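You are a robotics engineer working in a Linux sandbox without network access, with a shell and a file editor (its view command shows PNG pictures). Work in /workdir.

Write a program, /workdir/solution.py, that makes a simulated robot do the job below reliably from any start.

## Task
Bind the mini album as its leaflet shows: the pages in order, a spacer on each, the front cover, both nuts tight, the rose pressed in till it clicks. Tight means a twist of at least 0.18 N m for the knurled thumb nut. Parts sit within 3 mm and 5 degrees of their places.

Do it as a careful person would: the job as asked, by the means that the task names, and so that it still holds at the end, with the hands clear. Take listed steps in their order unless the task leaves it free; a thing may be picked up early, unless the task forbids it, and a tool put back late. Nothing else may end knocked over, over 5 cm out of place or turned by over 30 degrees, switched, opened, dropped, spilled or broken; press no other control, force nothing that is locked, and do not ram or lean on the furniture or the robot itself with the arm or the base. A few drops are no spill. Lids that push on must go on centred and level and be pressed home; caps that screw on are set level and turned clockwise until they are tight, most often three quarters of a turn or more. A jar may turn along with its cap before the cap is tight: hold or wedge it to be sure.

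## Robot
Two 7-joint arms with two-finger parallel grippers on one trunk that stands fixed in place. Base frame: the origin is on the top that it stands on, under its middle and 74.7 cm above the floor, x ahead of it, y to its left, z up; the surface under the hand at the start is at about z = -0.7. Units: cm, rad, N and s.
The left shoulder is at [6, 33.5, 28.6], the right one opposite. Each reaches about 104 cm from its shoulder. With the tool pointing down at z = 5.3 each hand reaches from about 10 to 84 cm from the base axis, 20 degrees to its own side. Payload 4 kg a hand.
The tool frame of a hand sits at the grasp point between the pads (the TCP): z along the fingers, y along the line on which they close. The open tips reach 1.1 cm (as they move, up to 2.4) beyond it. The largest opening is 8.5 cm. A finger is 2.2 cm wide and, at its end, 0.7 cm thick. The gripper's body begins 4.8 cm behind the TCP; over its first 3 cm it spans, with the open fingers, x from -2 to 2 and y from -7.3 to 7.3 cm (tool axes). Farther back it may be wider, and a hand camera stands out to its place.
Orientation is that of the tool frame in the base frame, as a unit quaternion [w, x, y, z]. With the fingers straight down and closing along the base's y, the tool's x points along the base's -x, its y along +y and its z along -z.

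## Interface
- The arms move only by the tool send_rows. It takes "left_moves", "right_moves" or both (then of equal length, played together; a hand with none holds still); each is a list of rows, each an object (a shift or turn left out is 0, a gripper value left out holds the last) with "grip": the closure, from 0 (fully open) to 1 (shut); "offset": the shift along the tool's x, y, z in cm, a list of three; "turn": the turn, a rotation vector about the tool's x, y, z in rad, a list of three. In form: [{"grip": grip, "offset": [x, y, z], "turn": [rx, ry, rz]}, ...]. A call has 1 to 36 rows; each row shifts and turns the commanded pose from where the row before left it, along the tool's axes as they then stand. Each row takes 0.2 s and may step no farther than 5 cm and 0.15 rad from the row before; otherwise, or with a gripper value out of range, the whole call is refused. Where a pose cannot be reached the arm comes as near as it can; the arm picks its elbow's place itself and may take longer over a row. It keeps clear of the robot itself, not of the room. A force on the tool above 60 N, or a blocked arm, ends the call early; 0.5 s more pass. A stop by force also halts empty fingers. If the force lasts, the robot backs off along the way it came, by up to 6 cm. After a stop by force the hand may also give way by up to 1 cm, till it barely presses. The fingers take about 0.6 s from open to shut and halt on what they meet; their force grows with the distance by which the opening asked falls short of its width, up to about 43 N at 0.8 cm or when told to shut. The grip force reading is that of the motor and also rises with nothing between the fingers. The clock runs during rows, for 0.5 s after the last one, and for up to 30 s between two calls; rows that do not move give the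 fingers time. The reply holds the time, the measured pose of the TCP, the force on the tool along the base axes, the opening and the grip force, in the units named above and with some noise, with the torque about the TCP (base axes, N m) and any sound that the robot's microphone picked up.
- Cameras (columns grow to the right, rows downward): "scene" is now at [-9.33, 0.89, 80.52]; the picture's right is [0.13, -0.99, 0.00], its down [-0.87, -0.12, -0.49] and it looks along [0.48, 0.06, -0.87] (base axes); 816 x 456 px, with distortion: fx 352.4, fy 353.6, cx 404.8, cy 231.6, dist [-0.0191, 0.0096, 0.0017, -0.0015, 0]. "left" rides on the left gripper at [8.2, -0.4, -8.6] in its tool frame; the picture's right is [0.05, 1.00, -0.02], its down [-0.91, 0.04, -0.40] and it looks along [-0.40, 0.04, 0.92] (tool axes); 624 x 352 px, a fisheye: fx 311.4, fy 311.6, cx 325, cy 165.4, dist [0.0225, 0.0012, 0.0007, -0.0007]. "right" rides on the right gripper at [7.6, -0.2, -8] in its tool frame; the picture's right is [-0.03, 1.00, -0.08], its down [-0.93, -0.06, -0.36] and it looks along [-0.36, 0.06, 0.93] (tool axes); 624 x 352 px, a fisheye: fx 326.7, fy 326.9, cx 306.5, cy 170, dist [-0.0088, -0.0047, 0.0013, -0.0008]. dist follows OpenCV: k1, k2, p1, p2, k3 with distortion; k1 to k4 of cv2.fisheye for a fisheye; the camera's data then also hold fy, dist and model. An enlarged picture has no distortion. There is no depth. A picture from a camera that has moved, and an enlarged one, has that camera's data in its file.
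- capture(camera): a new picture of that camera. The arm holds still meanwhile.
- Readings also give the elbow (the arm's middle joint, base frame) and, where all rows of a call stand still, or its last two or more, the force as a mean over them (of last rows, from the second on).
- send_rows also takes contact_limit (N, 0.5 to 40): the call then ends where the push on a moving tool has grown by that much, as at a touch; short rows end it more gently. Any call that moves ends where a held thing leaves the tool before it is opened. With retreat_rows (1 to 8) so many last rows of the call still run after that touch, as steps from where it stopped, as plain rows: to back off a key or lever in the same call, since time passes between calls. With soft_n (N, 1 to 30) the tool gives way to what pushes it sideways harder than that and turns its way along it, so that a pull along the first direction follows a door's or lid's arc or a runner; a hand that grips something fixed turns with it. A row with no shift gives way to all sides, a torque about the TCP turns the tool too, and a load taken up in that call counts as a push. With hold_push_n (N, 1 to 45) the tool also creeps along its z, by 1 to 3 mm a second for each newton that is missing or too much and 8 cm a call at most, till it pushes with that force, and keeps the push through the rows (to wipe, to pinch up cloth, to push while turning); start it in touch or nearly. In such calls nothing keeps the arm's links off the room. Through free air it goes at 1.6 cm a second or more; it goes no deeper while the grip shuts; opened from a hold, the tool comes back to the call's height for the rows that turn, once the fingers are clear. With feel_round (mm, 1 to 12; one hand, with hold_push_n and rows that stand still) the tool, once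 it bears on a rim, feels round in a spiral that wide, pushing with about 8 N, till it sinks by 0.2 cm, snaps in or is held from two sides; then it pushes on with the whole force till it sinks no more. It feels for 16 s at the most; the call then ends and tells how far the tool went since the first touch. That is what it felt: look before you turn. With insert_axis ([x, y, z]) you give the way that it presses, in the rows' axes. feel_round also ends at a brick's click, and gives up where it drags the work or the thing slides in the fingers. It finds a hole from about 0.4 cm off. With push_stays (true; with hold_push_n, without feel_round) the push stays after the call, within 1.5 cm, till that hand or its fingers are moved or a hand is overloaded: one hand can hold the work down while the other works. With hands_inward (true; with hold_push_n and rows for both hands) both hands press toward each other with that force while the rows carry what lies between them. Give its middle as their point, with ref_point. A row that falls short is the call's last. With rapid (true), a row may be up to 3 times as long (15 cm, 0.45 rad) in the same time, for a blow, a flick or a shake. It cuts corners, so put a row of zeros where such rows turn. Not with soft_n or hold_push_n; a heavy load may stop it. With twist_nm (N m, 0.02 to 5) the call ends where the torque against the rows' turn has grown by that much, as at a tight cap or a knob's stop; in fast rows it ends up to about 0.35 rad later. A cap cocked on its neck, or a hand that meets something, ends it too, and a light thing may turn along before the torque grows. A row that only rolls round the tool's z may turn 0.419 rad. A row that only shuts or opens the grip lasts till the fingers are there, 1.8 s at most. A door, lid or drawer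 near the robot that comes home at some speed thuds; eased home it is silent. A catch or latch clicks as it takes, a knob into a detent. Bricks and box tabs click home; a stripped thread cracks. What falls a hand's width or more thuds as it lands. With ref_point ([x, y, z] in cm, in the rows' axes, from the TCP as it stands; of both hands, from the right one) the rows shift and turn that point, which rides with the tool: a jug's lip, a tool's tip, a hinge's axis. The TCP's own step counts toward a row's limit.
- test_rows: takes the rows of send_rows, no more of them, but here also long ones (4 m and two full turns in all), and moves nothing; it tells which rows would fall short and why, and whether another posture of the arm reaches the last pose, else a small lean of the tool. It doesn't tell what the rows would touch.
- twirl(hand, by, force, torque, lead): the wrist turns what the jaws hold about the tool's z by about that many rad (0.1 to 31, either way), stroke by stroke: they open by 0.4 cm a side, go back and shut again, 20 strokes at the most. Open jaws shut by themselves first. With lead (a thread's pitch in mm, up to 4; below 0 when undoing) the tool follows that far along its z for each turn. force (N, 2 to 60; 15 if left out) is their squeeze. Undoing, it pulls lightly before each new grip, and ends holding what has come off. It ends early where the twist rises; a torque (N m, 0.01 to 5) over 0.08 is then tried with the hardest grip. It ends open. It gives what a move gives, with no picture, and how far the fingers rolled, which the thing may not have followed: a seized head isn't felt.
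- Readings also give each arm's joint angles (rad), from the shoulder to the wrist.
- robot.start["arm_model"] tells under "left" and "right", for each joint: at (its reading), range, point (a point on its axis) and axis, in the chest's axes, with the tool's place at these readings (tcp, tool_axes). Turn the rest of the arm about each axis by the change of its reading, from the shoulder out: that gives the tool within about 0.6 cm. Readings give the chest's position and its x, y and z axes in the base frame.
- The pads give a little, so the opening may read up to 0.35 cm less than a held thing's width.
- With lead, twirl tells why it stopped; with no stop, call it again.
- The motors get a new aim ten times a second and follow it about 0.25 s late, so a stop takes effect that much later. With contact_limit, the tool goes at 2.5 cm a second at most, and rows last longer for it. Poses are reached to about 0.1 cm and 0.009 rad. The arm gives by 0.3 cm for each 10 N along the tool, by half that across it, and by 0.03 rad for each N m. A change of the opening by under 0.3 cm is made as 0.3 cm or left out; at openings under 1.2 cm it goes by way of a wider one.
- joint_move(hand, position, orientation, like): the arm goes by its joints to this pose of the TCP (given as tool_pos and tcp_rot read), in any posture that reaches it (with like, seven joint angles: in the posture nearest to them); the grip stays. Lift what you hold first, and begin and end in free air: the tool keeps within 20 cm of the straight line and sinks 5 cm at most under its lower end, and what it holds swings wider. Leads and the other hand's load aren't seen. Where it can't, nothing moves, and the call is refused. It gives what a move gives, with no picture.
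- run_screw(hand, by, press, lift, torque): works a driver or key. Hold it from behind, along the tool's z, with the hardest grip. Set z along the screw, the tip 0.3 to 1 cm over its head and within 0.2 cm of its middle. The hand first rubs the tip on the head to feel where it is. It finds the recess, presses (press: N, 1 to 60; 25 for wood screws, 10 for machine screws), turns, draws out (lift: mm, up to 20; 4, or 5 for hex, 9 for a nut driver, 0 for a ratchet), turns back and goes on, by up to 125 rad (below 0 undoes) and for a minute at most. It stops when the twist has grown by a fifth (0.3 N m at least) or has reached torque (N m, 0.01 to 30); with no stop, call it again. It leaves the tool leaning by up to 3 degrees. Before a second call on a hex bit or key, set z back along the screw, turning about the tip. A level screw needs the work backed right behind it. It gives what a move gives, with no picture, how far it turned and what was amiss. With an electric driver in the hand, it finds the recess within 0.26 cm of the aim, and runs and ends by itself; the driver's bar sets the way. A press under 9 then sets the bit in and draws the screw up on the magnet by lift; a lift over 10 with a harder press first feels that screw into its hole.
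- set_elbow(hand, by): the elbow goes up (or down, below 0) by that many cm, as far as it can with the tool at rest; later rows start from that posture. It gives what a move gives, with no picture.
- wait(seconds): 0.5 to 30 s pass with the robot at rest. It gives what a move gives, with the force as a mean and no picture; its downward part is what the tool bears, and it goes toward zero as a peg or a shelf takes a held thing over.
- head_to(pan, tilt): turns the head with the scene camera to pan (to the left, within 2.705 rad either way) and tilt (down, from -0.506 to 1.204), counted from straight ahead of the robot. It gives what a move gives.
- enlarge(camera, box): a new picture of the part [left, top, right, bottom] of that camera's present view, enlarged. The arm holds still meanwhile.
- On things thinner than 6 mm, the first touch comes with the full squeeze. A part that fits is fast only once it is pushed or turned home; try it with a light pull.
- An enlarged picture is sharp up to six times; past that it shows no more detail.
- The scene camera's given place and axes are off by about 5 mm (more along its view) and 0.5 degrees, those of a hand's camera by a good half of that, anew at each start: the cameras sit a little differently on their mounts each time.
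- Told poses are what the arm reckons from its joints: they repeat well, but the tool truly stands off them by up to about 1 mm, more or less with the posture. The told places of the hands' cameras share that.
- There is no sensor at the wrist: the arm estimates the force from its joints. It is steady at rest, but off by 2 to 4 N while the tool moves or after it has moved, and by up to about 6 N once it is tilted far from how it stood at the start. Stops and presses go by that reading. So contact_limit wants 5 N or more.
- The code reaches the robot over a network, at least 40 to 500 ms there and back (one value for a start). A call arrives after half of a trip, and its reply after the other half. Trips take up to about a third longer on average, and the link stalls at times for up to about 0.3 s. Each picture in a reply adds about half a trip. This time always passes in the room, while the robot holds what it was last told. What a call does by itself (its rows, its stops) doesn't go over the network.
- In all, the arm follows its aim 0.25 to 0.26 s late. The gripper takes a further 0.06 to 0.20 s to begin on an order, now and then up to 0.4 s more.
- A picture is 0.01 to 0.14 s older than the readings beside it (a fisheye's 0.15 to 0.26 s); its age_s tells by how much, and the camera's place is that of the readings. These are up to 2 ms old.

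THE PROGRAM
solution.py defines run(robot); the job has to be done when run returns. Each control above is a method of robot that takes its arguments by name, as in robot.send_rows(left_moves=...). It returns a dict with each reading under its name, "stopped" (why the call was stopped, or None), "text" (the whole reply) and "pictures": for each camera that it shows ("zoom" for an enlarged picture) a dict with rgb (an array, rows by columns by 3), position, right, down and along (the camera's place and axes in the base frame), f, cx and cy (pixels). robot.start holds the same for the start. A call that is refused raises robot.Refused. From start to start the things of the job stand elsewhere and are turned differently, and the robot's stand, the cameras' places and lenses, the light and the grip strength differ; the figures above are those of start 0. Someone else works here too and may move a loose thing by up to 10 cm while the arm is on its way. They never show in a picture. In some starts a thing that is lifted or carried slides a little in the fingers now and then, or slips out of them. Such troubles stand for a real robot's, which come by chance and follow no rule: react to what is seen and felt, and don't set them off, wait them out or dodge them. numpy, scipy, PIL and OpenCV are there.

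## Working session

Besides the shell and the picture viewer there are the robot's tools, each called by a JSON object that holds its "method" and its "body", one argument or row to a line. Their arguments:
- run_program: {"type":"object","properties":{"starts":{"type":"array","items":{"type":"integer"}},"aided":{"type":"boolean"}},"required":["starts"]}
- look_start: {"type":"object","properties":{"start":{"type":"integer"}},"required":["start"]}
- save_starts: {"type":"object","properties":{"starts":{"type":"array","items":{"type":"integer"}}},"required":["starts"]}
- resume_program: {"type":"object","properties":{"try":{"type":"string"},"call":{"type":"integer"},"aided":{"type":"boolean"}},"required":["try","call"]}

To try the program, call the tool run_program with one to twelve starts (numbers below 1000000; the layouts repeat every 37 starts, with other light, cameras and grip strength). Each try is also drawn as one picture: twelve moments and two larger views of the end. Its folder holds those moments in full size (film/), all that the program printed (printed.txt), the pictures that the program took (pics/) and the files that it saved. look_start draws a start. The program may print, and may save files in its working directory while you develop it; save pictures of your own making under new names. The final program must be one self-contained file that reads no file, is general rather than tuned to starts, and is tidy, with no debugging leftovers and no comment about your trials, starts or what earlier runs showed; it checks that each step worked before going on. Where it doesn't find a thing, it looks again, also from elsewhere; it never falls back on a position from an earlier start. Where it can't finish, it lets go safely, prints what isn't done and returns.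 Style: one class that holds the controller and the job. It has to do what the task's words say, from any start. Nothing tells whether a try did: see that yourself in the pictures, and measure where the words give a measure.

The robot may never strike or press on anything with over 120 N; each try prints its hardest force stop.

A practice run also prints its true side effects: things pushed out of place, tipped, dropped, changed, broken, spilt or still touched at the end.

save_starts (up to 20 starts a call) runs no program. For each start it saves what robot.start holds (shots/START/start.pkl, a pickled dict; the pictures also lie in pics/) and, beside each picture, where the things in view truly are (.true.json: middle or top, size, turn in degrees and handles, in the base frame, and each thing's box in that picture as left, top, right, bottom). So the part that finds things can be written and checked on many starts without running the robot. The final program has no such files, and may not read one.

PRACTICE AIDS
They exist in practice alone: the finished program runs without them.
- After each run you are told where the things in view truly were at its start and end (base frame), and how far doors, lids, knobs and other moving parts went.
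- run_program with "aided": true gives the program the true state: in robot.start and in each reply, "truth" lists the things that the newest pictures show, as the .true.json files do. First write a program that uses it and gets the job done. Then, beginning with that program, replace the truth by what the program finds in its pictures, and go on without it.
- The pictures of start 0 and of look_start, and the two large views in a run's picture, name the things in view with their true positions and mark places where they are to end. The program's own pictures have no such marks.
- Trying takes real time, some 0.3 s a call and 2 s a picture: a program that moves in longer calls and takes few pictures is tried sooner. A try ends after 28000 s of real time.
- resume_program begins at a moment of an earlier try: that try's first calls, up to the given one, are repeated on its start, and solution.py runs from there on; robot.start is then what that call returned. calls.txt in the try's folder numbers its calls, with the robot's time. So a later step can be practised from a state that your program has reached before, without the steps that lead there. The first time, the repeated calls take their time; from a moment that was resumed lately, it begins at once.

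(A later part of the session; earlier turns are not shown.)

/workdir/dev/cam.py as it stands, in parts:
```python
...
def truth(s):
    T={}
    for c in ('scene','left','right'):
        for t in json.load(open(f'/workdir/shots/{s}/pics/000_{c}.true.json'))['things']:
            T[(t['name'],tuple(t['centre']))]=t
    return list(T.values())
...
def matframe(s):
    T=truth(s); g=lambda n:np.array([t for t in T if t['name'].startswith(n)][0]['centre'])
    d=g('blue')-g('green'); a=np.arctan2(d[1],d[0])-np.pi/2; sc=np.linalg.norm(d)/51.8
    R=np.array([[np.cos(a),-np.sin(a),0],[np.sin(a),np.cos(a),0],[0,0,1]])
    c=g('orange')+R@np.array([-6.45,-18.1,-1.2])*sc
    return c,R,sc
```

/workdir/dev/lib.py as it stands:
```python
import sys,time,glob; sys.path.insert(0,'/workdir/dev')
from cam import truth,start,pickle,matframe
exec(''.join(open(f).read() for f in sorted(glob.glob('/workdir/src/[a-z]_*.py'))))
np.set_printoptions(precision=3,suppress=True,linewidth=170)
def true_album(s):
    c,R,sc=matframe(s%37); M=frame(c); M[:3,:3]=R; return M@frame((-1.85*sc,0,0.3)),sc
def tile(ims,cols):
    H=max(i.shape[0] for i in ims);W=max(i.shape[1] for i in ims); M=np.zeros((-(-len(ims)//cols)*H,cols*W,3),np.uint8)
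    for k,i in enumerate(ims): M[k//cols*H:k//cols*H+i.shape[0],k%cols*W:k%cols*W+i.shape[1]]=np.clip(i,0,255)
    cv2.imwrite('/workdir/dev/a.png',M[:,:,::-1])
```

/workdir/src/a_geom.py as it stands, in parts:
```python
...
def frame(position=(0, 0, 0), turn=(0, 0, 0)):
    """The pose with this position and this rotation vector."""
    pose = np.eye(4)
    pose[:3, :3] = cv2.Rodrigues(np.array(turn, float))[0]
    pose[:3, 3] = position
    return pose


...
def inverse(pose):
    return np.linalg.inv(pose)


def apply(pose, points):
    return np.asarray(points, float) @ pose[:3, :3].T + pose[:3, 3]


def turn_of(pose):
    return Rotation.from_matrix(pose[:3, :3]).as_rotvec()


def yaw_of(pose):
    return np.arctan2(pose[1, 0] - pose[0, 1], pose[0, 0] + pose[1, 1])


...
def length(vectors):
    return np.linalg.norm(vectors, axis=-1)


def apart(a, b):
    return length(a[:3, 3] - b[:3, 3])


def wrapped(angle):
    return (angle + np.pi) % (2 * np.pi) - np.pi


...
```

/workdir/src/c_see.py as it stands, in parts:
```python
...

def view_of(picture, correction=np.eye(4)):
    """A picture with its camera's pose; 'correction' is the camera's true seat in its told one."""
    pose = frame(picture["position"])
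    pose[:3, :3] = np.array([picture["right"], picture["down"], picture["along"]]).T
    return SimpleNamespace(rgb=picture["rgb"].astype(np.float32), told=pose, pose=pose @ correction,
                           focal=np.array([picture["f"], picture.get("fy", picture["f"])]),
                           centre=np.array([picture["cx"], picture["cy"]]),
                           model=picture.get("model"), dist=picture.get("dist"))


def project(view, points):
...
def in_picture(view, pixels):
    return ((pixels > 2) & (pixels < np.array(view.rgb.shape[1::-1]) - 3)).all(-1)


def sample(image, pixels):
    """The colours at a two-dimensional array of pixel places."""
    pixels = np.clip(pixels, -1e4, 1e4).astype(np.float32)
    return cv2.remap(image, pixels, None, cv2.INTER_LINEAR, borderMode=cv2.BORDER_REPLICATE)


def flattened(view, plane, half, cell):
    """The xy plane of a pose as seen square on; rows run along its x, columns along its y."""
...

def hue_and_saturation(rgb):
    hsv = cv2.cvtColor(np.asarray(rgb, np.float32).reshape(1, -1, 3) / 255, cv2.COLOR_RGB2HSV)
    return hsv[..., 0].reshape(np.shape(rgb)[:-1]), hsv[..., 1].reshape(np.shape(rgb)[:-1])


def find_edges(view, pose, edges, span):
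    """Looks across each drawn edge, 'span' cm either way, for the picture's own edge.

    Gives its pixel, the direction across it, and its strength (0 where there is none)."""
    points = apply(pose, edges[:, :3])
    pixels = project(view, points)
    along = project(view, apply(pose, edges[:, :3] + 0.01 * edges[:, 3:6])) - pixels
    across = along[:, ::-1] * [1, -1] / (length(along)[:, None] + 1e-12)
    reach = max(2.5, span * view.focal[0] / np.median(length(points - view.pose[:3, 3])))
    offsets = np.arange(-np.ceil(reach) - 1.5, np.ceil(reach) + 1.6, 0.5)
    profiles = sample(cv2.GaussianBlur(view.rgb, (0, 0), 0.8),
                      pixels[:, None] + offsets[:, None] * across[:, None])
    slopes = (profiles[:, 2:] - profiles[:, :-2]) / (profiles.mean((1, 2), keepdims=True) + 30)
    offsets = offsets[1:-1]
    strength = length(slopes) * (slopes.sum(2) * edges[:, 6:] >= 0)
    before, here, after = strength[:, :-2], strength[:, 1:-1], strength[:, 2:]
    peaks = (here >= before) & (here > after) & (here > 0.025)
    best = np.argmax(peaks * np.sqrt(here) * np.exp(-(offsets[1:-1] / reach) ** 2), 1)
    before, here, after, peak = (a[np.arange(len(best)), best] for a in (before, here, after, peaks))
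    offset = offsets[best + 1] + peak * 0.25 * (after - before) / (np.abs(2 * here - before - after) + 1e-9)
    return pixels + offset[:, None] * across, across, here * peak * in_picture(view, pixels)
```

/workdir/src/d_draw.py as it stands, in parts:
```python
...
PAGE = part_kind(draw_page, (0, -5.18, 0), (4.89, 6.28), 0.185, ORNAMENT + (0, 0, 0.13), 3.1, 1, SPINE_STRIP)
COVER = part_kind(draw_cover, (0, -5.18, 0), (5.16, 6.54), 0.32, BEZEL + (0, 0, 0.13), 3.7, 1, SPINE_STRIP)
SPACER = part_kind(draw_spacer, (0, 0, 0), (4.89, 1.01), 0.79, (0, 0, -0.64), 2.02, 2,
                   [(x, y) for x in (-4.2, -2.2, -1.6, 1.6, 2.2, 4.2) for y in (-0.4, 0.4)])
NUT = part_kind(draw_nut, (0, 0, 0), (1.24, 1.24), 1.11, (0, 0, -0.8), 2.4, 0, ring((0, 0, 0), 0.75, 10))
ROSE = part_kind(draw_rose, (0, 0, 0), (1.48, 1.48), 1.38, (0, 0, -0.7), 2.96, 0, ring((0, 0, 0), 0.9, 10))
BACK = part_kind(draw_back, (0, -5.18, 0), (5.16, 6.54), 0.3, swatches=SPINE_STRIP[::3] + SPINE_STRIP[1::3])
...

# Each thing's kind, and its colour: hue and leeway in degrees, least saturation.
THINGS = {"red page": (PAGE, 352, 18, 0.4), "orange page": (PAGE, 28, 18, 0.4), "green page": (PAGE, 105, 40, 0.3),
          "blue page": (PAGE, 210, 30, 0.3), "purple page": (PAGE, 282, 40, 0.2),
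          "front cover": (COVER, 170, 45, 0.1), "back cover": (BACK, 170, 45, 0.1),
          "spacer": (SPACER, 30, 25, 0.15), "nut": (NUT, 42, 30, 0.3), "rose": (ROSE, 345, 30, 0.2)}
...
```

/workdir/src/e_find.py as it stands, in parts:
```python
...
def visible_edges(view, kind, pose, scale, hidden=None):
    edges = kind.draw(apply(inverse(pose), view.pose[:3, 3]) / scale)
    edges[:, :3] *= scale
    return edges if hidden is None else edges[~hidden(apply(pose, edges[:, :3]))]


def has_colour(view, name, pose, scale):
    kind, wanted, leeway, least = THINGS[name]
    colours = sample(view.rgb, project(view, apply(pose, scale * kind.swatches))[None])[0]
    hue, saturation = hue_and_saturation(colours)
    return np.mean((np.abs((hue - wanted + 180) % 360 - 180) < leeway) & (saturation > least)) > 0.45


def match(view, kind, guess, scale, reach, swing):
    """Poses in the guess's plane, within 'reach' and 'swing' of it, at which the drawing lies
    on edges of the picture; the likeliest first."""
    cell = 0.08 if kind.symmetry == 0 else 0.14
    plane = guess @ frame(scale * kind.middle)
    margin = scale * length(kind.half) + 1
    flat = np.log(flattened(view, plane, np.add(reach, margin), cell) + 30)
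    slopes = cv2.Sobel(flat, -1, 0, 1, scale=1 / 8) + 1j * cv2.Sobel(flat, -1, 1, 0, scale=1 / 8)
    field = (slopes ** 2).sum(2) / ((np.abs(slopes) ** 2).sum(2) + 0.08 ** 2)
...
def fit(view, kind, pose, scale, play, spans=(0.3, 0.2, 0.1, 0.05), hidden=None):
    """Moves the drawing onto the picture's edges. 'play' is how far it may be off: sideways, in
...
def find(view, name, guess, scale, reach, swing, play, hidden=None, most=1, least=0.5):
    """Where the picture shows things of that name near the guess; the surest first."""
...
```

```bash
cd /workdir && cat dev/cam.py && cat > dev/f1.py <<'E'
exec(open('/workdir/dev/lib.py').read())
ims=[]
for s in [3,9,1]:
    st=pickle.load(open(f'runs/009_start{s}/store.pkl','rb'))
    for n,c,p,t in st: ims.append(p['rgb'])
tile(ims,2)
E
python3 dev/f1.py; python3 -c "
import json;print(json.load(open('shots/3/pics/'+[f for f in __import__('os').listdir('shots/3/pics') if 'scene.true' in f][0])))" | head -c 1500
```

```text
import numpy as np, cv2, json, pickle
def project(pic,P):
    P=np.asarray(P,float)-pic['position']
    x,y,z=P@np.asarray(pic['right']),P@np.asarray(pic['down']),P@np.asarray(pic['along'])
    m=pic.get('model'); d=pic.get('dist')
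    if m=='fisheye':
        r=np.hypot(x,y)+1e-12; t=np.arctan2(r,z); t2=t*t
        td=t*(1+t2*(d[0]+t2*(d[1]+t2*(d[2]+t2*d[3])))); u,v=x/r*td,y/r*td
    else:
        z=np.maximum(z,1e-3);u,v=x/z,y/z
        if m=='radial':
            r2=u*u+v*v;k=1+r2*(d[0]+r2*(d[1]+r2*d[4]))
            u,v=u*k+2*d[2]*u*v+d[3]*(r2+2*u*u),v*k+d[2]*(r2+2*v*v)+2*d[3]*u*v
    return np.stack([u*pic['f']+pic['cx'],v*pic.get('fy',pic['f'])+pic['cy']],-1)
def truth(s):
    T={}
    for c in ('scene','left','right'):
        for t in json.load(open(f'/workdir/shots/{s}/pics/000_{c}.true.json'))['things']:
            T[(t['name'],tuple(t['centre']))]=t
    return list(T.values())
def start(s): return pickle.load(open(f'/workdir/shots/{s}/start.pkl','rb'))
def matframe(s):
    T=truth(s); g=lambda n:np.array([t for t in T if t['name'].startswith(n)][0]['centre'])
    d=g('blue')-g('green'); a=np.arctan2(d[1],d[0])-np.pi/2; sc=np.linalg.norm(d)/51.8
    R=np.array([[np.cos(a),-np.sin(a),0],[np.sin(a),np.cos(a),0],[0,0,1]])
    c=g('orange')+R@np.array([-6.45,-18.1,-1.2])*sc
    return c,R,sc
{'time_s': 0.0, 'things': [{'name': 'red album page', 'centre': [21.6, 27.5, 1.1], 'size': [12.6, 9.8, 1.0], 'yaw': -81.0, 'tilt': 0, 'foot_top_z': [0.6, 1.6], 'box': [306, 288, 357, 324]}, {'name': 'spine spacer', 'centre': [44.5, -34.3, 0.3], 'size': [2.0, 9.8, 0.8], 'yaw': 97.0, 'tilt': 0, 'foot_top_z': [-0.1, 0.7], 'box': [546, 243, 562, 272]}, {'name': 'orange album page', 'centre': [36.9, 14.0, 1.1], 'size': [12.6, 9.8, 1.0], 'yaw': -81.0, 'tilt': 0, 'foot_top_z': [0.6, 1.6], 'box': [369, 246, 413, 278]}, {'name': 'spine spacer', 'centre': [44.7, -39.0, 0.3], 'size': [2.0, 9.8, 0.8], 'yaw': 92.0, 'tilt': 0, 'foot_top_z': [-0.1, 0.7], 'box': [562, 243, 576, 273]}, {'name': 'green album page', 'centre':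 [42.7, -21.7, 1.1], 'size': [12.6, 9.8, 1.0], 'yaw': -81.0, 'tilt': 0, 'foot_top_z': [0.6, 1.6], 'box': [488, 243, 537, 273]}, {'name': 'spine spacer', 'centre': [44.9, -44.2, 0.3], 'size': [2.0, 9.8, 0.8], 'yaw': 98.0, 'tilt': 0, 'foot_top_z': [-0.1, 0.7], 'box': [578, 245, 596, 274]}, {'name': 'blue album page', 'centre': [34.4, 29.6, 1.1], 'size': [12.6, 9.8, 1.0], 'yaw': -81.0, 'tilt': 0, 'foot_top_z': [0.6, 1.6], 'box': [314, 249, 360, 279]}, {'name': 'spine spacer', 'centre': [31.7, -34.8, 0.3], 'size': [2.0, 9.8, 0.8], 'yaw': 99.0, 'tilt': 0, 'foot_top_z': [-0.1, 0.7], 'box': [553, 280, 572, 314]}, {'name': 'purple album page', 'centre': [24.1, 11.9, 1.1], 'size': [12.6, 9.8, 1.0], 'yaw': -81.0, 'tilt': 0, 'foot_top_z': [0.7, 1.6], 'box': [366, 285, 415, 322]}, {'na
```

View /workdir/dev/a.png

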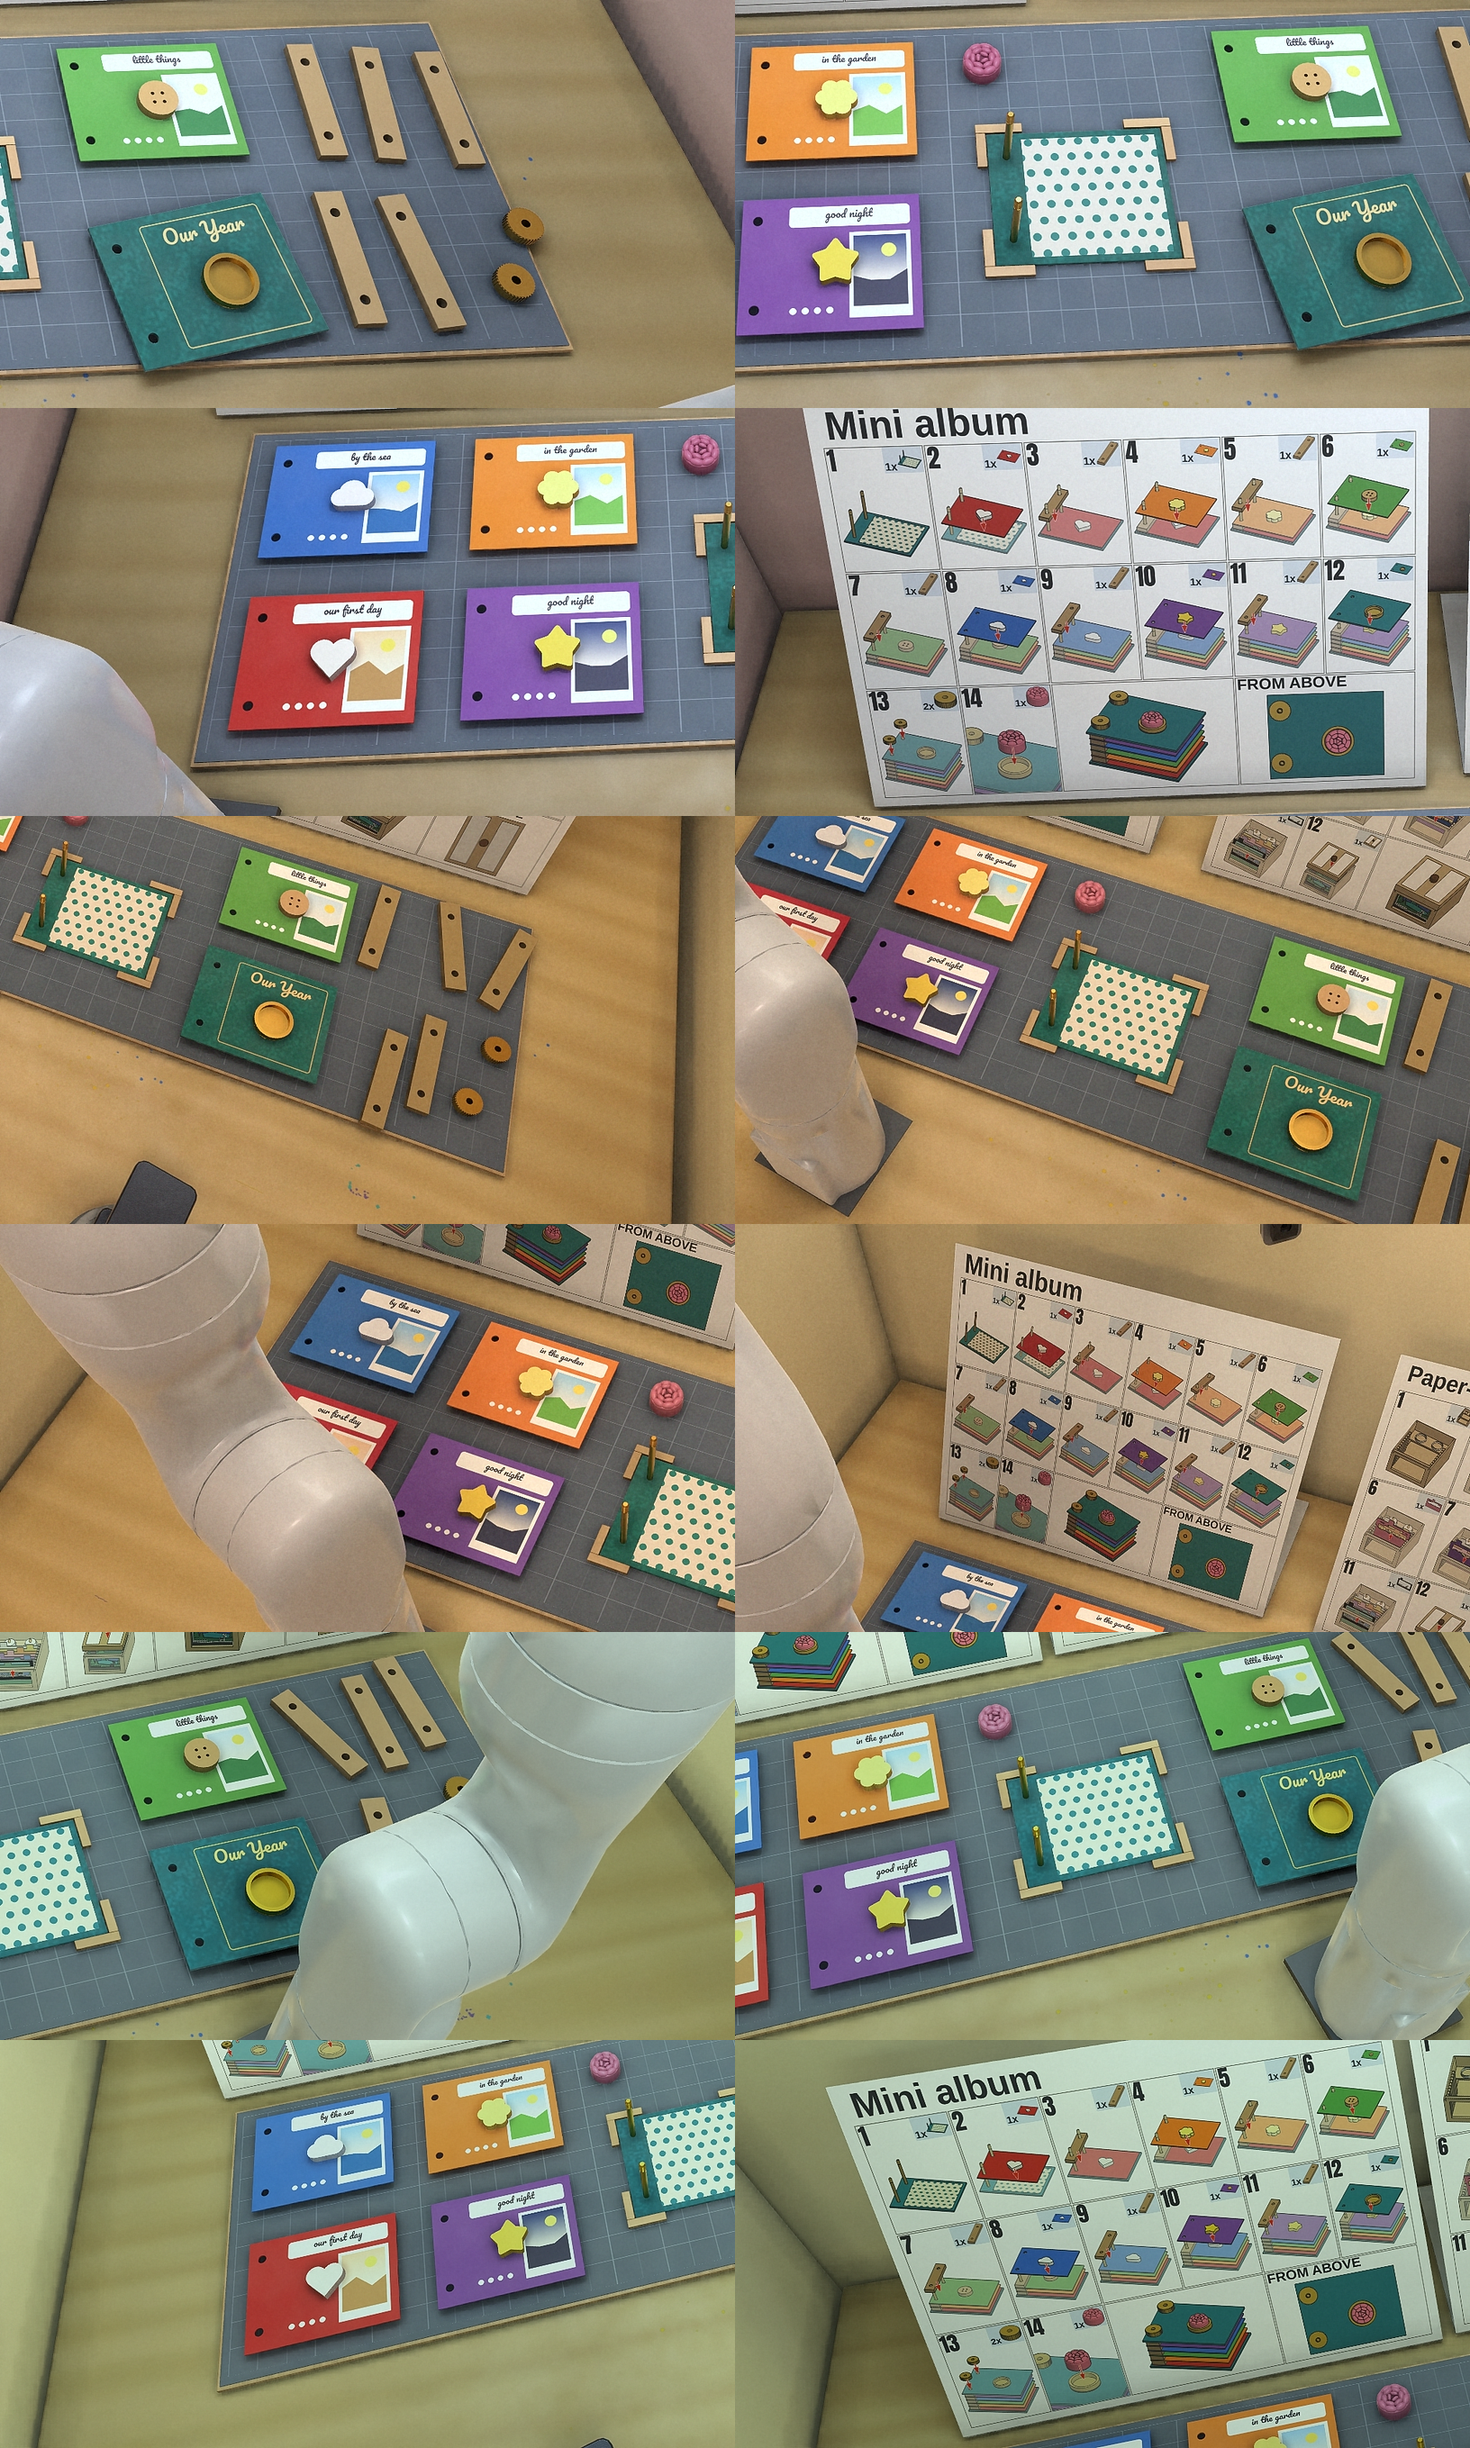

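```bash
cd /workdir && cat >> dev/lib.py <<'E'
NAMES={'red page':'red album','orange page':'orange album','green page':'green album','blue page':'blue album','purple page':'purple album','front cover':'album front','spacer':'spine spacer','nut':'knurled','rose':'resin'}
def true_poses(s,name,T=None):
    kind=THINGS[name][0]; sc=matframe(s%37)[2]; out=[]
    for t in (T or truth(s%37)):
        if t['name'].startswith(NAMES[name]):
            c=np.array(t['centre'],float); c[2]=t['foot_top_z'][0]+kind.thickness*sc
            out.append(frame(c,(0,0,np.radians(t['yaw']+90)))@frame(-sc*kind.middle))
    return out
def overlay(view,items,k=1):
    im=cv2.resize(np.clip(view.rgb,0,255).astype(np.uint8),None,fx=k,fy=k)
    for kind,pose,sc in items:
        e=visible_edges(view,kind,pose,sc)
        for p in project(view,apply(pose,e[:,:3])):
            if np.abs(p).max()<5000: cv2.circle(im,tuple(np.round(((p+.5)*k-.5)*16).astype(int).tolist()),16,(255,0,255),-1,cv2.LINE_AA,4)
    return im
E
cat > dev/f2.py <<'E'
exec(open('/workdir/dev/lib.py').read())
for s in [3, 5, 9, 13, 21, 30, 31, 19, 1, 28, 29, 0]:
    st=pickle.load(open(f'runs/009_start{s}/store.pkl','rb'))
    A,sc=true_album(s)
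    v=view_of(st[1][2])
    t=time.process_time()
    g=frame((32,5,0.5))
    c=list(islice(match(v,BACK,g,1.035,(12,28),0.4),3))
    t1=time.process_time()
    F=[fit(v,BACK,p,1.035,(2,3,0.003,0.1)) for p in c]
    P,sh=F[0]
    cam=v.pose[:3,3]; r=(cam[2]-A[2,3])/(cam[2]-P[2,3]); P[:3,3]=cam+r*(P[:3,3]-cam); s2=1.035*r
    white=np.percentile(flattened(v,P@frame((0,-6.2*s2,0)),3.5,0.1).reshape(-1,3),70,axis=0)
    print(s,'t %.2f %.2f'%(t1-t,time.process_time()-t1),[round(f[1],2) for f in F],apply(P,s2*BACK.middle)-A[:3,3],'yaw %.3f'%(yaw_of(P)-yaw_of(A)),'sc %.3f %.3f'%(s2,sc),white)
    out=''
    for name in NAMES:
        for Pt in true_poses(s,name)[:1]:
            best=None
            for n,c,p,_ in st[:3]:
                w=view_of(p); px=project(w,apply(Pt,sc*THINGS[name][0].swatches))
                if in_picture(w,px).all(): best=np.median(sample(w.rgb,px[None])[0],0)
            if best is not None:
                h,sa=hue_and_saturation(best/white*200); out+=' %s %3.0f/%.2f'%(name[:3],h,sa)
    print('   ',out)
E
python3 dev/f2.py
```

```text
3 t 0.21 0.14 [np.float64(0.93), np.float64(0.63), np.float64(0.69)] [ 0.095  0.118 -0.022] yaw -0.004 sc 0.997 1.003 [231.568 238.204 236.265]
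     red   0/0.69 ora  28/0.70 gre 112/0.44 blu 219/0.65 pur 272/0.48 fro 181/0.49 spa  34/0.34 nut  35/0.68 ros 332/0.43
5 t 0.20 0.11 [np.float64(0.91), np.float64(0.7), np.float64(0.67)] [ 0.042 -0.48   0.018] yaw -0.008 sc 1.055 1.066 [254.446 253.111 234.117]
     red 345/0.70 ora  14/0.59 gre  93/0.47 blu 216/0.56 pur 273/0.45 fro 183/0.52 spa  18/0.38 nut  34/0.76 ros 344/0.45
9 t 0.20 0.12 [np.float64(0.91), np.float64(0.74), np.float64(0.68)] [-0.378 -0.88  -0.007] yaw -0.002 sc 1.021 1.018 [238.536 211.655 173.455]
     red 229/0.14 ora  22/0.66 gre 108/0.47 blu 218/0.64 pur 266/0.49 fro 180/0.56 spa  43/0.18 nut  53/0.28 ros 323/0.24
13 t 0.20 0.12 [np.float64(0.9), np.float64(0.72), np.float64(0.67)] [-0.194  1.104 -0.021] yaw 0.005 sc 1.015 1.008 [184.033 218.115 188.179]
     red 342/0.74 ora  15/0.64 gre 106/0.53 blu 214/0.74 pur 260/0.56 fro 196/0.65 spa  25/0.12 nut  52/0.40 ros 320/0.37
21 t 0.20 0.11 [np.float64(0.91), np.float64(0.72), np.float64(0.68)] [ 0.616 -0.062  0.021] yaw 0.000 sc 1.021 1.011 [226.483 215.504 208.818]
     red 230/0.15 ora  19/0.68 gre 107/0.54 blu 216/0.72 pur 262/0.56 fro 189/0.65 spa  23/0.33 nut  41/0.49 ros 337/0.57
30 t 0.20 0.13 [np.float64(0.93), np.float64(0.71), np.float64(0.6)] [-0.035 -0.018 -0.015] yaw 0.003 sc 1.057 1.050 [226.386 236.813 207.206]
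     red   7/0.80 ora  31/0.79 gre 115/0.48 blu 223/0.68 pur 275/0.52 fro 186/0.63 spa  30/0.33 nut  37/0.88 ros 329/0.41
31 t 0.19 0.14 [np.float64(0.91), np.float64(0.74), np.float64(0.63)] [ 0.317  0.863 -0.042] yaw -0.007 sc 1.070 1.061 [223.812 226.351 206.536]
     red 353/0.73 ora  23/0.70 gre 111/0.48 blu 219/0.70 pur 265/0.54 fro 195/0.64 spa  30/0.29 nut  43/0.75 ros 322/0.43
19 t 0.20 0.12 [np.float64(0.9), np.float64(0.7), np.float64(0.66)] [-0.539  0.941 -0.044] yaw -0.003 sc 0.998 1.003 [254.685 254.763 214.786]
     red 345/0.73 ora  19/0.57 gre  92/0.54 blu 206/0.59 pur 273/0.44 fro 158/0.41 spa  26/0.36 nut 119/0.04 ros 342/0.22
1 t 0.20 0.12 [np.float64(0.93), np.float64(0.73), np.float64(0.71)] [ 0.404 -0.333  0.001] yaw -0.001 sc 1.028 1.028 [202.88  231.027 208.927]
     red   1/0.71 ora  28/0.68 gre 108/0.47 blu 218/0.65 pur 274/0.49 fro 194/0.61 spa  29/0.38 nut 273/0.02 ros 330/0.40
28 t 0.19 0.11 [np.float64(0.95), np.float64(0.74), np.float64(0.68)] [-0.765  0.33   0.007] yaw 0.000 sc 1.050 1.051 [254.029 254.298 254.335]
     red 236/0.08 ora  17/0.74 gre 104/0.59 blu 215/0.77 pur 262/0.60 fro 195/0.61 spa  27/0.34 nut  34/0.53 ros 329/0.35
29 t 0.20 0.12 [np.float64(0.91), np.float64(0.68), np.float64(0.69)] [-0.214 -1.242  0.045] yaw -0.012 sc 1.038 1.035 [234.134 229.626 220.439]
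     red   5/0.80 ora  30/0.86 gre 117/0.52 blu 221/0.70 pur 270/0.56 fro 176/0.60 spa 232/0.12 nut 196/0.12 ros 256/0.19
0 t 0.20 0.13 [np.float64(0.91), np.float64(0.72), np.float64(0.67)] [-0.304 -0.176 -0.005] yaw 0.004 sc 0.992 0.999 [253.672 254.382 220.128]
     red 355/0.71 ora  26/0.73 gre 108/0.52 blu 216/0.70 pur 267/0.52 fro 187/0.57 spa  33/0.36 nut  33/0.73 ros 337/0.38
```

```bash
cd /workdir && cat > dev/f3.py <<'E'
exec(open('/workdir/dev/lib.py').read())
C={'left':pickle.load(open('dev/CL.pkl','rb')),'right':pickle.load(open('dev/CR.pkl','rb'))}
ims=[]
rng=np.random.default_rng(0)
for r in ('006','007','008'):
    st=pickle.load(open(f'runs/{r}_start0/store.pkl','rb'))
    print(r,[(n,c) for n,c,p,t in st])
    for n,c,p,T in st:
        nm=[k for k,v in NAMES.items() if n.startswith(v)]
        if not nm or c=='scene': continue
        nm=nm[0]; v=view_of(p,C[c])
        Pt=min(true_poses(0,nm),key=lambda P:apart(P,T))
        g=Pt@frame((*rng.uniform(-1,1,2),0),(0,0,rng.uniform(-.1,.1)))
        t=time.process_time()
        kind=THINGS[nm][0]
        F=[fit(v,kind,q,1,(0.5,0.3,0.05,0.1)) for q in islice(match(v,kind,g,1,3,0.3),3)]
        print(nm,c,p.get('model'),'%.2f'%(time.process_time()-t),[round(float(f[1]),2) for f in F],(inverse(Pt)@F[0][0])[:3,3],turn_of(inverse(Pt)@F[0][0]))
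        if not p.get('model'): ims.append(cv2.resize(overlay(v,[(kind,F[0][0],1)]),(400,400),interpolation=cv2.INTER_AREA))
tile(ims[:12],4)
E
python3 dev/f3.py
```

```text
006 [('scene', 'scene'), ('up', 'scene'), ('cal', 'left'), ('cal', 'left'), ('cal', 'left'), ('cal', 'left'), ('cal', 'left'), ('cal', 'left'), ('cal', 'left'), ('cal', 'left'), ('shut', 'left'), ('red album page', 'left'), ('red album page', 'left'), ('blue album page', 'left'), ('blue album page', 'left'), ('purple album page', 'left'), ('purple album page', 'left'), ('orange album page', 'left'), ('orange album page', 'left'), ('resin rose', 'left'), ('resin rose', 'left'), ('album front cover', 'right'), ('album front cover', 'right'), ('green album page', 'right'), ('green album page', 'right'), ('spine spacer', 'right'), ('spine spacer', 'right'), ('spine spacer', 'right'), ('spine spacer', 'right'), ('spine spacer', 'right'), ('spine spacer', 'right'), ('knurled thumb nut', 'right'), ('spine spacer', 'right'), ('spine spacer', 'right'), ('knurled thumb nut', 'right')]
red page left None 0.19 [1.0, 0.58, 0.33] [ 0.055 -0.031  0.031] [ 0.001 -0.001  0.   ]
red page left None 0.21 [1.0, 0.46, 0.48] [ 0.056 -0.028 -0.024] [-0.001 -0.002 -0.   ]
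blue page left None 0.17 [1.0, 0.55, 0.38] [ 0.04   0.069 -0.015] [-0.    -0.001  0.   ]
blue page left None 0.15 [1.0, 0.53, 0.45] [ 0.023  0.064 -0.033] [-0.002 -0.002 -0.   ]
purple page left None 0.17 [1.0, 0.42, 0.39] [ 0.022  0.027 -0.019] [-0.002 -0.     0.   ]
purple page left None 0.16 [1.0, 0.5, 0.37] [ 0.004  0.032 -0.027] [-0.002 -0.001 -0.   ]
orange page left None 0.12 [1.0, 0.41] [0.005 0.033 0.021] [ 0.001 -0.    -0.   ]
orange page left None 0.18 [1.0, 0.43, 0.37] [-0.008  0.021 -0.007] [-0.    -0.001 -0.   ]
rose left None 0.06 [0.93, 0.45] [-0.095 -0.043  0.096] [ 0.    -0.02   0.099]
rose left None 0.08 [0.91, 0.22] [-0.076 -0.016  0.067] [-0.014 -0.019  0.03 ]
front cover right None 0.18 [0.99, 0.47, 0.37] [-0.02  -0.076  0.015] [-0.001  0.003 -0.002]
front cover right None 0.25 [0.99, 0.43, 0.39] [ 0.01  -0.04   0.012] [-0.002 -0.001 -0.001]
green page right None 0.19 [1.0, 0.66, 0.38] [-0.014 -0.054 -0.025] [ 0.001 -0.     0.002]
green page right None 0.18 [1.0, 0.53, 0.37] [ 0.025 -0.038 -0.041] [0.001 0.    0.001]
spacer right None 0.11 [1.0, 0.68, 0.62] [-0.008  0.045 -0.041] [-0.002  0.001  0.005]
spacer right None 0.11 [1.0, 0.67, 0.61] [-0.011  0.059 -0.01 ] [-0.005 -0.     0.004]
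spacer right None 0.12 [1.0, 0.45, 0.43] [ 0.022 -0.001 -0.015] [-0.005 -0.001  0.002]
spacer right None 0.12 [1.0, 0.57, 0.46] [ 0.018  0.047 -0.008] [ 0.004  0.002 -0.001]
spacer right None 0.12 [1.0, 0.5, 0.5] [ 0.007  0.011 -0.01 ] [ 0.003  0.    -0.009]
spacer right None 0.13 [1.0, 0.43, 0.44] [ 0.015  0.018 -0.009] [-0.008 -0.002 -0.011]
nut right None 0.09 [0.83, 0.26] [-0.049  0.026  0.078] [-0.069  0.016 -0.082]
spacer right None 0.11 [1.0, 0.6, 0.44] [ 0.047 -0.033 -0.012] [0.002 0.001 0.002]
spacer right None 0.10 [1.0, 0.59, 0.65] [ 0.075 -0.005 -0.006] [-0.005 -0.001  0.001]
nut right None 0.04 [0.85] [-0.059 -0.054  0.045] [ 0.038 -0.022  0.083]
007 [('posts', 'left'), ('posts', 'left'), ('posts', 'left'), ('posts', 'left'), ('red album page', 'left'), ('purple album page', 'left'), ('orange album page', 'left'), ('blue album page', 'left'), ('resin rose', 'left'), ('resin rose', 'left'), ('cal', 'right'), ('cal', 'right'), ('cal', 'right'), ('cal', 'right'), ('cal', 'right'), ('album front cover', 'right'), ('bezel', 'right'), ('album front cover', 'right'), ('bezel', 'right'), ('green album page', 'right'), ('green album page', 'right'), ('spine spacer', 'right'), ('spine spacer', 'right'), ('spine spacer', 'right'), ('spine spacer', 'right'), ('nut', 'right'), ('nut2', 'right'), ('nut', 'right'), ('nut2', 'right')]
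red page left None 0.16 [1.0, 0.55, 0.41] [ 0.066 -0.022 -0.001] [-0.    -0.001  0.   ]
purple page left None 0.18 [1.0, 0.41, 0.32] [ 0.035  0.01  -0.008] [-0.002 -0.     0.   ]
orange page left None 0.20 [1.0, 0.32, 0.44] [0.003 0.04  0.003] [-0.    -0.001  0.   ]
blue page left None 0.15 [1.0, 0.51, 0.4] [ 0.059  0.078 -0.012] [-0.001 -0.     0.001]
rose left None 0.03 [0.92] [-0.002  0.     0.085] [-0.043  0.     0.042]
rose left None 0.11 [0.86, 0.42, 0.41] [-0.014 -0.039  0.09 ] [-0.037 -0.001  0.049]
front cover right None 0.20 [0.97, 0.41, 0.35] [-0.033 -0.058  0.023] [-0.     0.003 -0.002]
front cover right None 0.17 [0.98, 0.48, 0.46] [-0.036 -0.067  0.022] [-0.    -0.001 -0.001]
green page right None 0.17 [1.0, 0.63, 0.39] [-0.026 -0.049 -0.039] [-0.001  0.     0.001]
green page right None 0.24 [1.0, 0.44, 0.42] [ 0.006 -0.04   0.003] [0.    0.001 0.003]
spacer right None 0.11 [1.0, 0.62, 0.59] [-0.008  0.052 -0.033] [-0.     0.001  0.005]
spacer right None 0.13 [1.0, 0.61, 0.69] [-0.006  0.043  0.008] [-0.     0.     0.004]
spacer right None 0.15 [1.0, 0.4, 0.4] [ 0.013  0.042 -0.008] [ 0.001  0.001 -0.01 ]
spacer right None 0.07 [0.34, 0.19] [-0.045  0.053 -0.031] [ 0.004 -0.007  0.001]
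008 [('tile', 'scene'), ('tile', 'scene'), ('tile', 'scene'), ('cal', 'left'), ('cal', 'left'), ('cal', 'left'), ('cal', 'left'), ('cal', 'left'), ('cal', 'left'), ('cal', 'left'), ('cal', 'left'), ('cal', 'right'), ('cal', 'right'), ('cal', 'right'), ('cal', 'right'), ('cal', 'right'), ('cal', 'right'), ('cal', 'right'), ('cal', 'right')]
```

View /workdir/dev/a.png

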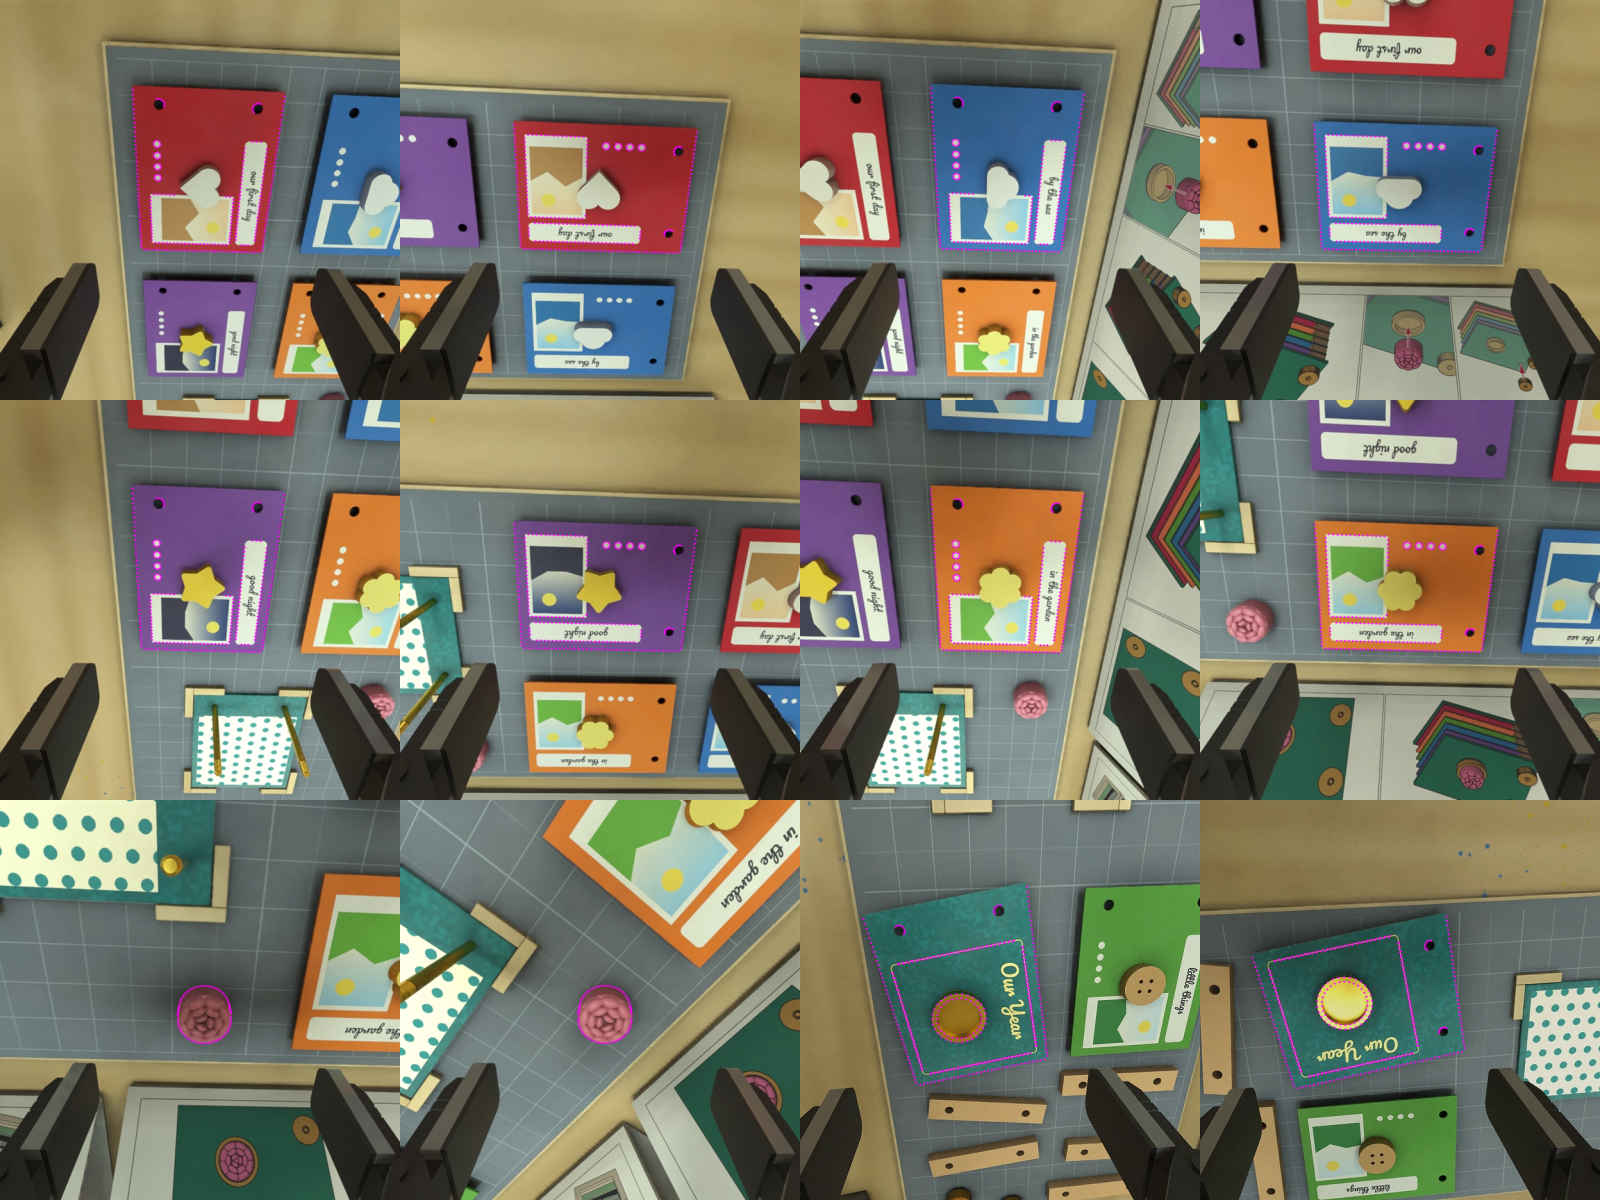

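```bash
cd /workdir && python3 - <<'E'
import re
def sub(f,a,b):
    s=open(f).read(); assert a in s,(f,a); open(f,'w').write(s.replace(a,b))
s=open('src/d_draw.py').read()
i=s.index("# Each thing's kind")
s=s[:i]+'''# Each thing's kind and its tint in white light.
THINGS = {"red page": (PAGE, (1, 0.28, 0.34)), "orange page": (PAGE, (1, 0.56, 0.3)),
          "green page": (PAGE, (0.62, 1, 0.48)), "blue page": (PAGE, (0.32, 0.58, 1)),
          "purple page": (PAGE, (0.72, 0.46, 1)), "front cover": (COVER, (0.42, 0.95, 0.97)),
          "back cover": (BACK, (0.42, 0.95, 0.97)), "spacer": (SPACER, (1, 0.82, 0.62)),
          "nut": (NUT, (1, 0.74, 0.3)), "rose": (ROSE, (1, 0.55, 0.74))}
PAGES = [name for name, (kind, _) in THINGS.items() if kind is PAGE]


'''
open('src/d_draw.py','w').write(s)
s=open('src/c_see.py').read()
i=s.index("def hue_and_saturation"); j=s.index("def find_edges")
s=s[:i]+s[j:]
s=s.replace('''def view_of(picture, correction=np.eye(4)):
    """A picture with its camera's pose; 'correction' is the camera's true seat in its told one."""''','''def view_of(picture, correction=np.eye(4), white=np.ones(3)):
    """A picture with its camera's pose; 'correction' is the camera's true seat in its told one,
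    'white' the tint in which it shows white paper."""''').replace('''dist=picture.get("dist"))''','''dist=picture.get("dist"), white=white)''')
open('src/c_see.py','w').write(s)
s=open('src/e_find.py').read()
i=s.index("def has_colour"); j=s.index("def match")
s=s[:i]+'''def tinted_like(name, colours):
    """Which colours are near that thing's tint, and nearer than to grey or to others of its kind."""
    kind, tint = THINGS[name]
    rivals = [other for other_kind, other in THINGS.values() if other_kind is kind] + [(1, 1, 1)]
    tints = colours / (colours.max(-1, keepdims=True) + 1e-6)
    return length(tints - tint) <= np.minimum(0.35, length(tints[..., None, :] - rivals).min(-1))


def has_colour(view, name, pose, scale):
    pixels = project(view, apply(pose, scale * THINGS[name][0].swatches))
    return np.mean(tinted_like(name, sample(view.rgb, pixels[None])[0] / view.white) & in_picture(view, pixels)) > 0.45


'''+s[j:]
open('src/e_find.py','w').write(s)
E
cat > dev/f4.py <<'E'
exec(open('/workdir/dev/lib.py').read())
ims=[]
for s in [3, 5, 9, 13, 21, 30, 31, 19, 1, 28, 29, 0]:
    st=pickle.load(open(f'runs/009_start{s}/store.pkl','rb'))
    A,sc=true_album(s)
    v=view_of(st[1][2])
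    P=find(v,'back cover',frame((32,5,0.5)),1.035,(12,28),0.4,(2,3,0.003,0.1),least=0.8)[0]
    cam=v.pose[:3,3]; r=(cam[2]-A[2,3])/(cam[2]-P[2,3]); P[:3,3]=cam+r*(P[:3,3]-cam); s2=1.035*r
    white=np.percentile(flattened(v,P@frame((0,-6.2*s2,0)),3.5,0.1).reshape(-1,3),70,axis=0)
    M=P@frame(s2*BACK.middle); off=M[:3,3]-A[:3,3]
    t=time.process_time(); out=''
    for name in NAMES:
        kind=THINGS[name][0]; Pt=true_poses(s,name); got=[0]*len(Pt); false=0; err=0
        for y,(n,c,p,_) in zip((-30,0,30),st[:3]):
            w=view_of(p,white=white)
            g=M@frame((1,y,(kind.thickness-0.3+(0.7 if kind in(PAGE,COVER) else 0))*sc)) @frame(-sc*kind.middle) if 0 else M@frame((1,y,(kind.thickness-0.3+(0.7 if 'page' in name or 'cover' in name else 0))*sc))@frame(-sc*kind.middle)
            L=(q for q in match(w,kind,g,sc,(16,20),np.pi) if has_colour(w,name,q,sc))
            for q in islice(L,2*len(Pt)+1):
                q,sh=fit(w,kind,q,sc,(1,1,0.01,0.1))
                d=[length((q-T)[:2,3]-off[:2])+(abs(wrapped(yaw_of(q)-yaw_of(T)))*5 if kind.symmetry==1 else 0) for T in Pt]; k=np.argmin(d)
                if d[k]<1.2: 
                    got[k]=max(got[k],sh); 
                    if sh>.7: err=max(err,d[k])
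                else: false=max(false,sh)
        out+=' %s %s|%d e%.1f'%(name[:3],','.join('%d'%(g*100) for g in got),false*100,err)
    print(s,'%.1f'%(time.process_time()-t),out)
    w=view_of(st[3][2],white=white)
    pl=M@frame((18.3,24,-1),(0,0.32,0))@frame((0,0,14),(0,np.pi/2,0))@frame(turn=(np.pi,0,0))
    ims.append(flattened(w,pl,(17,27),0.14))
tile(ims,4)
E
python3 dev/f4.py
```

```text
3 22.5  red 100|44 e0.4 ora 100|55 e0.4 gre 100|37 e0.3 blu 100|46 e0.5 pur 100|43 e0.4 fro 98|52 e0.2 spa 100,100,100,100,100|70 e0.1 nut 95,93|40 e0.5 ros 92|82 e0.3
5 24.4  red 100|39 e0.7 ora 100|48 e0.7 gre 100|54 e0.4 blu 100|42 e0.9 pur 100|50 e0.7 fro 95|45 e0.3 spa 100,100,100,100,100|66 e0.2 nut 97,98|46 e0.7 ros 97|77 e0.2
9 24.2  red 0|0 e0.0 ora 100|37 e0.1 gre 100|66 e0.2 blu 100|66 e0.1 pur 96|47 e0.1 fro 98|56 e0.3 spa 100,100,98,100,100|65 e0.3 nut 98,97|42 e0.6 ros 100|78 e0.5
13 23.7  red 78|46 e0.5 ora 100|46 e0.3 gre 100|41 e0.1 blu 100|65 e0.3 pur 100|55 e0.3 fro 83|58 e0.3 spa 100,100,100,100,100|62 e0.2 nut 97,96|43 e0.4 ros 98|78 e0.2
21 26.2  red 0|0 e0.0 ora 100|42 e0.2 gre 100|62 e0.3 blu 100|64 e0.1 pur 99|56 e0.2 fro 99|68 e0.5 spa 100,100,100,100,100|56 e0.4 nut 100,95|40 e0.7 ros 100|84 e0.2
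30 26.5  red 100|52 e0.4 ora 100|40 e0.3 gre 100|48 e0.2 blu 100|65 e0.3 pur 100|45 e0.3 fro 96|46 e0.3 spa 100,100,100,100,100|62 e0.3 nut 98,95|37 e0.7 ros 96|75 e0.2
31 28.2  red 100|55 e0.2 ora 100|50 e0.2 gre 100|51 e0.4 blu 100|65 e0.3 pur 100|49 e0.2 fro 81|46 e0.6 spa 100,100,100,100,100|62 e0.7 nut 98,96|44 e1.0 ros 90|76 e0.3
19 24.7  red 100|47 e0.3 ora 100|41 e0.3 gre 100|38 e0.3 blu 100|51 e0.4 pur 100|53 e0.3 fro 86|52 e0.2 spa 95,100,100,100,100|59 e0.2 nut 96,94|52 e0.6 ros 97|76 e0.3
1 23.7  red 100|47 e0.2 ora 100|57 e0.2 gre 100|44 e0.1 blu 100|56 e0.3 pur 100|45 e0.3 fro 81|49 e0.1 spa 100,100,100,0,0|64 e0.1 nut 0,0|47 e0.0 ros 97|76 e0.3
28 23.3  red 0|0 e0.0 ora 100|47 e0.1 gre 100|48 e0.1 blu 100|64 e0.1 pur 98|47 e0.0 fro 96|49 e0.1 spa 100,100,100,100,100|59 e0.1 nut 93,93|35 e0.5 ros 100|68 e0.2
29 24.8  red 100|53 e0.5 ora 100|48 e0.4 gre 100|42 e0.2 blu 100|66 e0.7 pur 100|45 e0.4 fro 97|38 e0.5 spa 100,100,100,100,100|79 e0.7 nut 95,97|40 e1.1 ros 100|42 e0.4
0 24.9  red 100|44 e0.2 ora 100|57 e0.3 gre 100|56 e0.5 blu 100|64 e0.3 pur 100|56 e0.3 fro 88|36 e0.3 spa 100,100,100,100,100|74 e0.4 nut 98,96|44 e0.4 ros 93|82 e0.1
```

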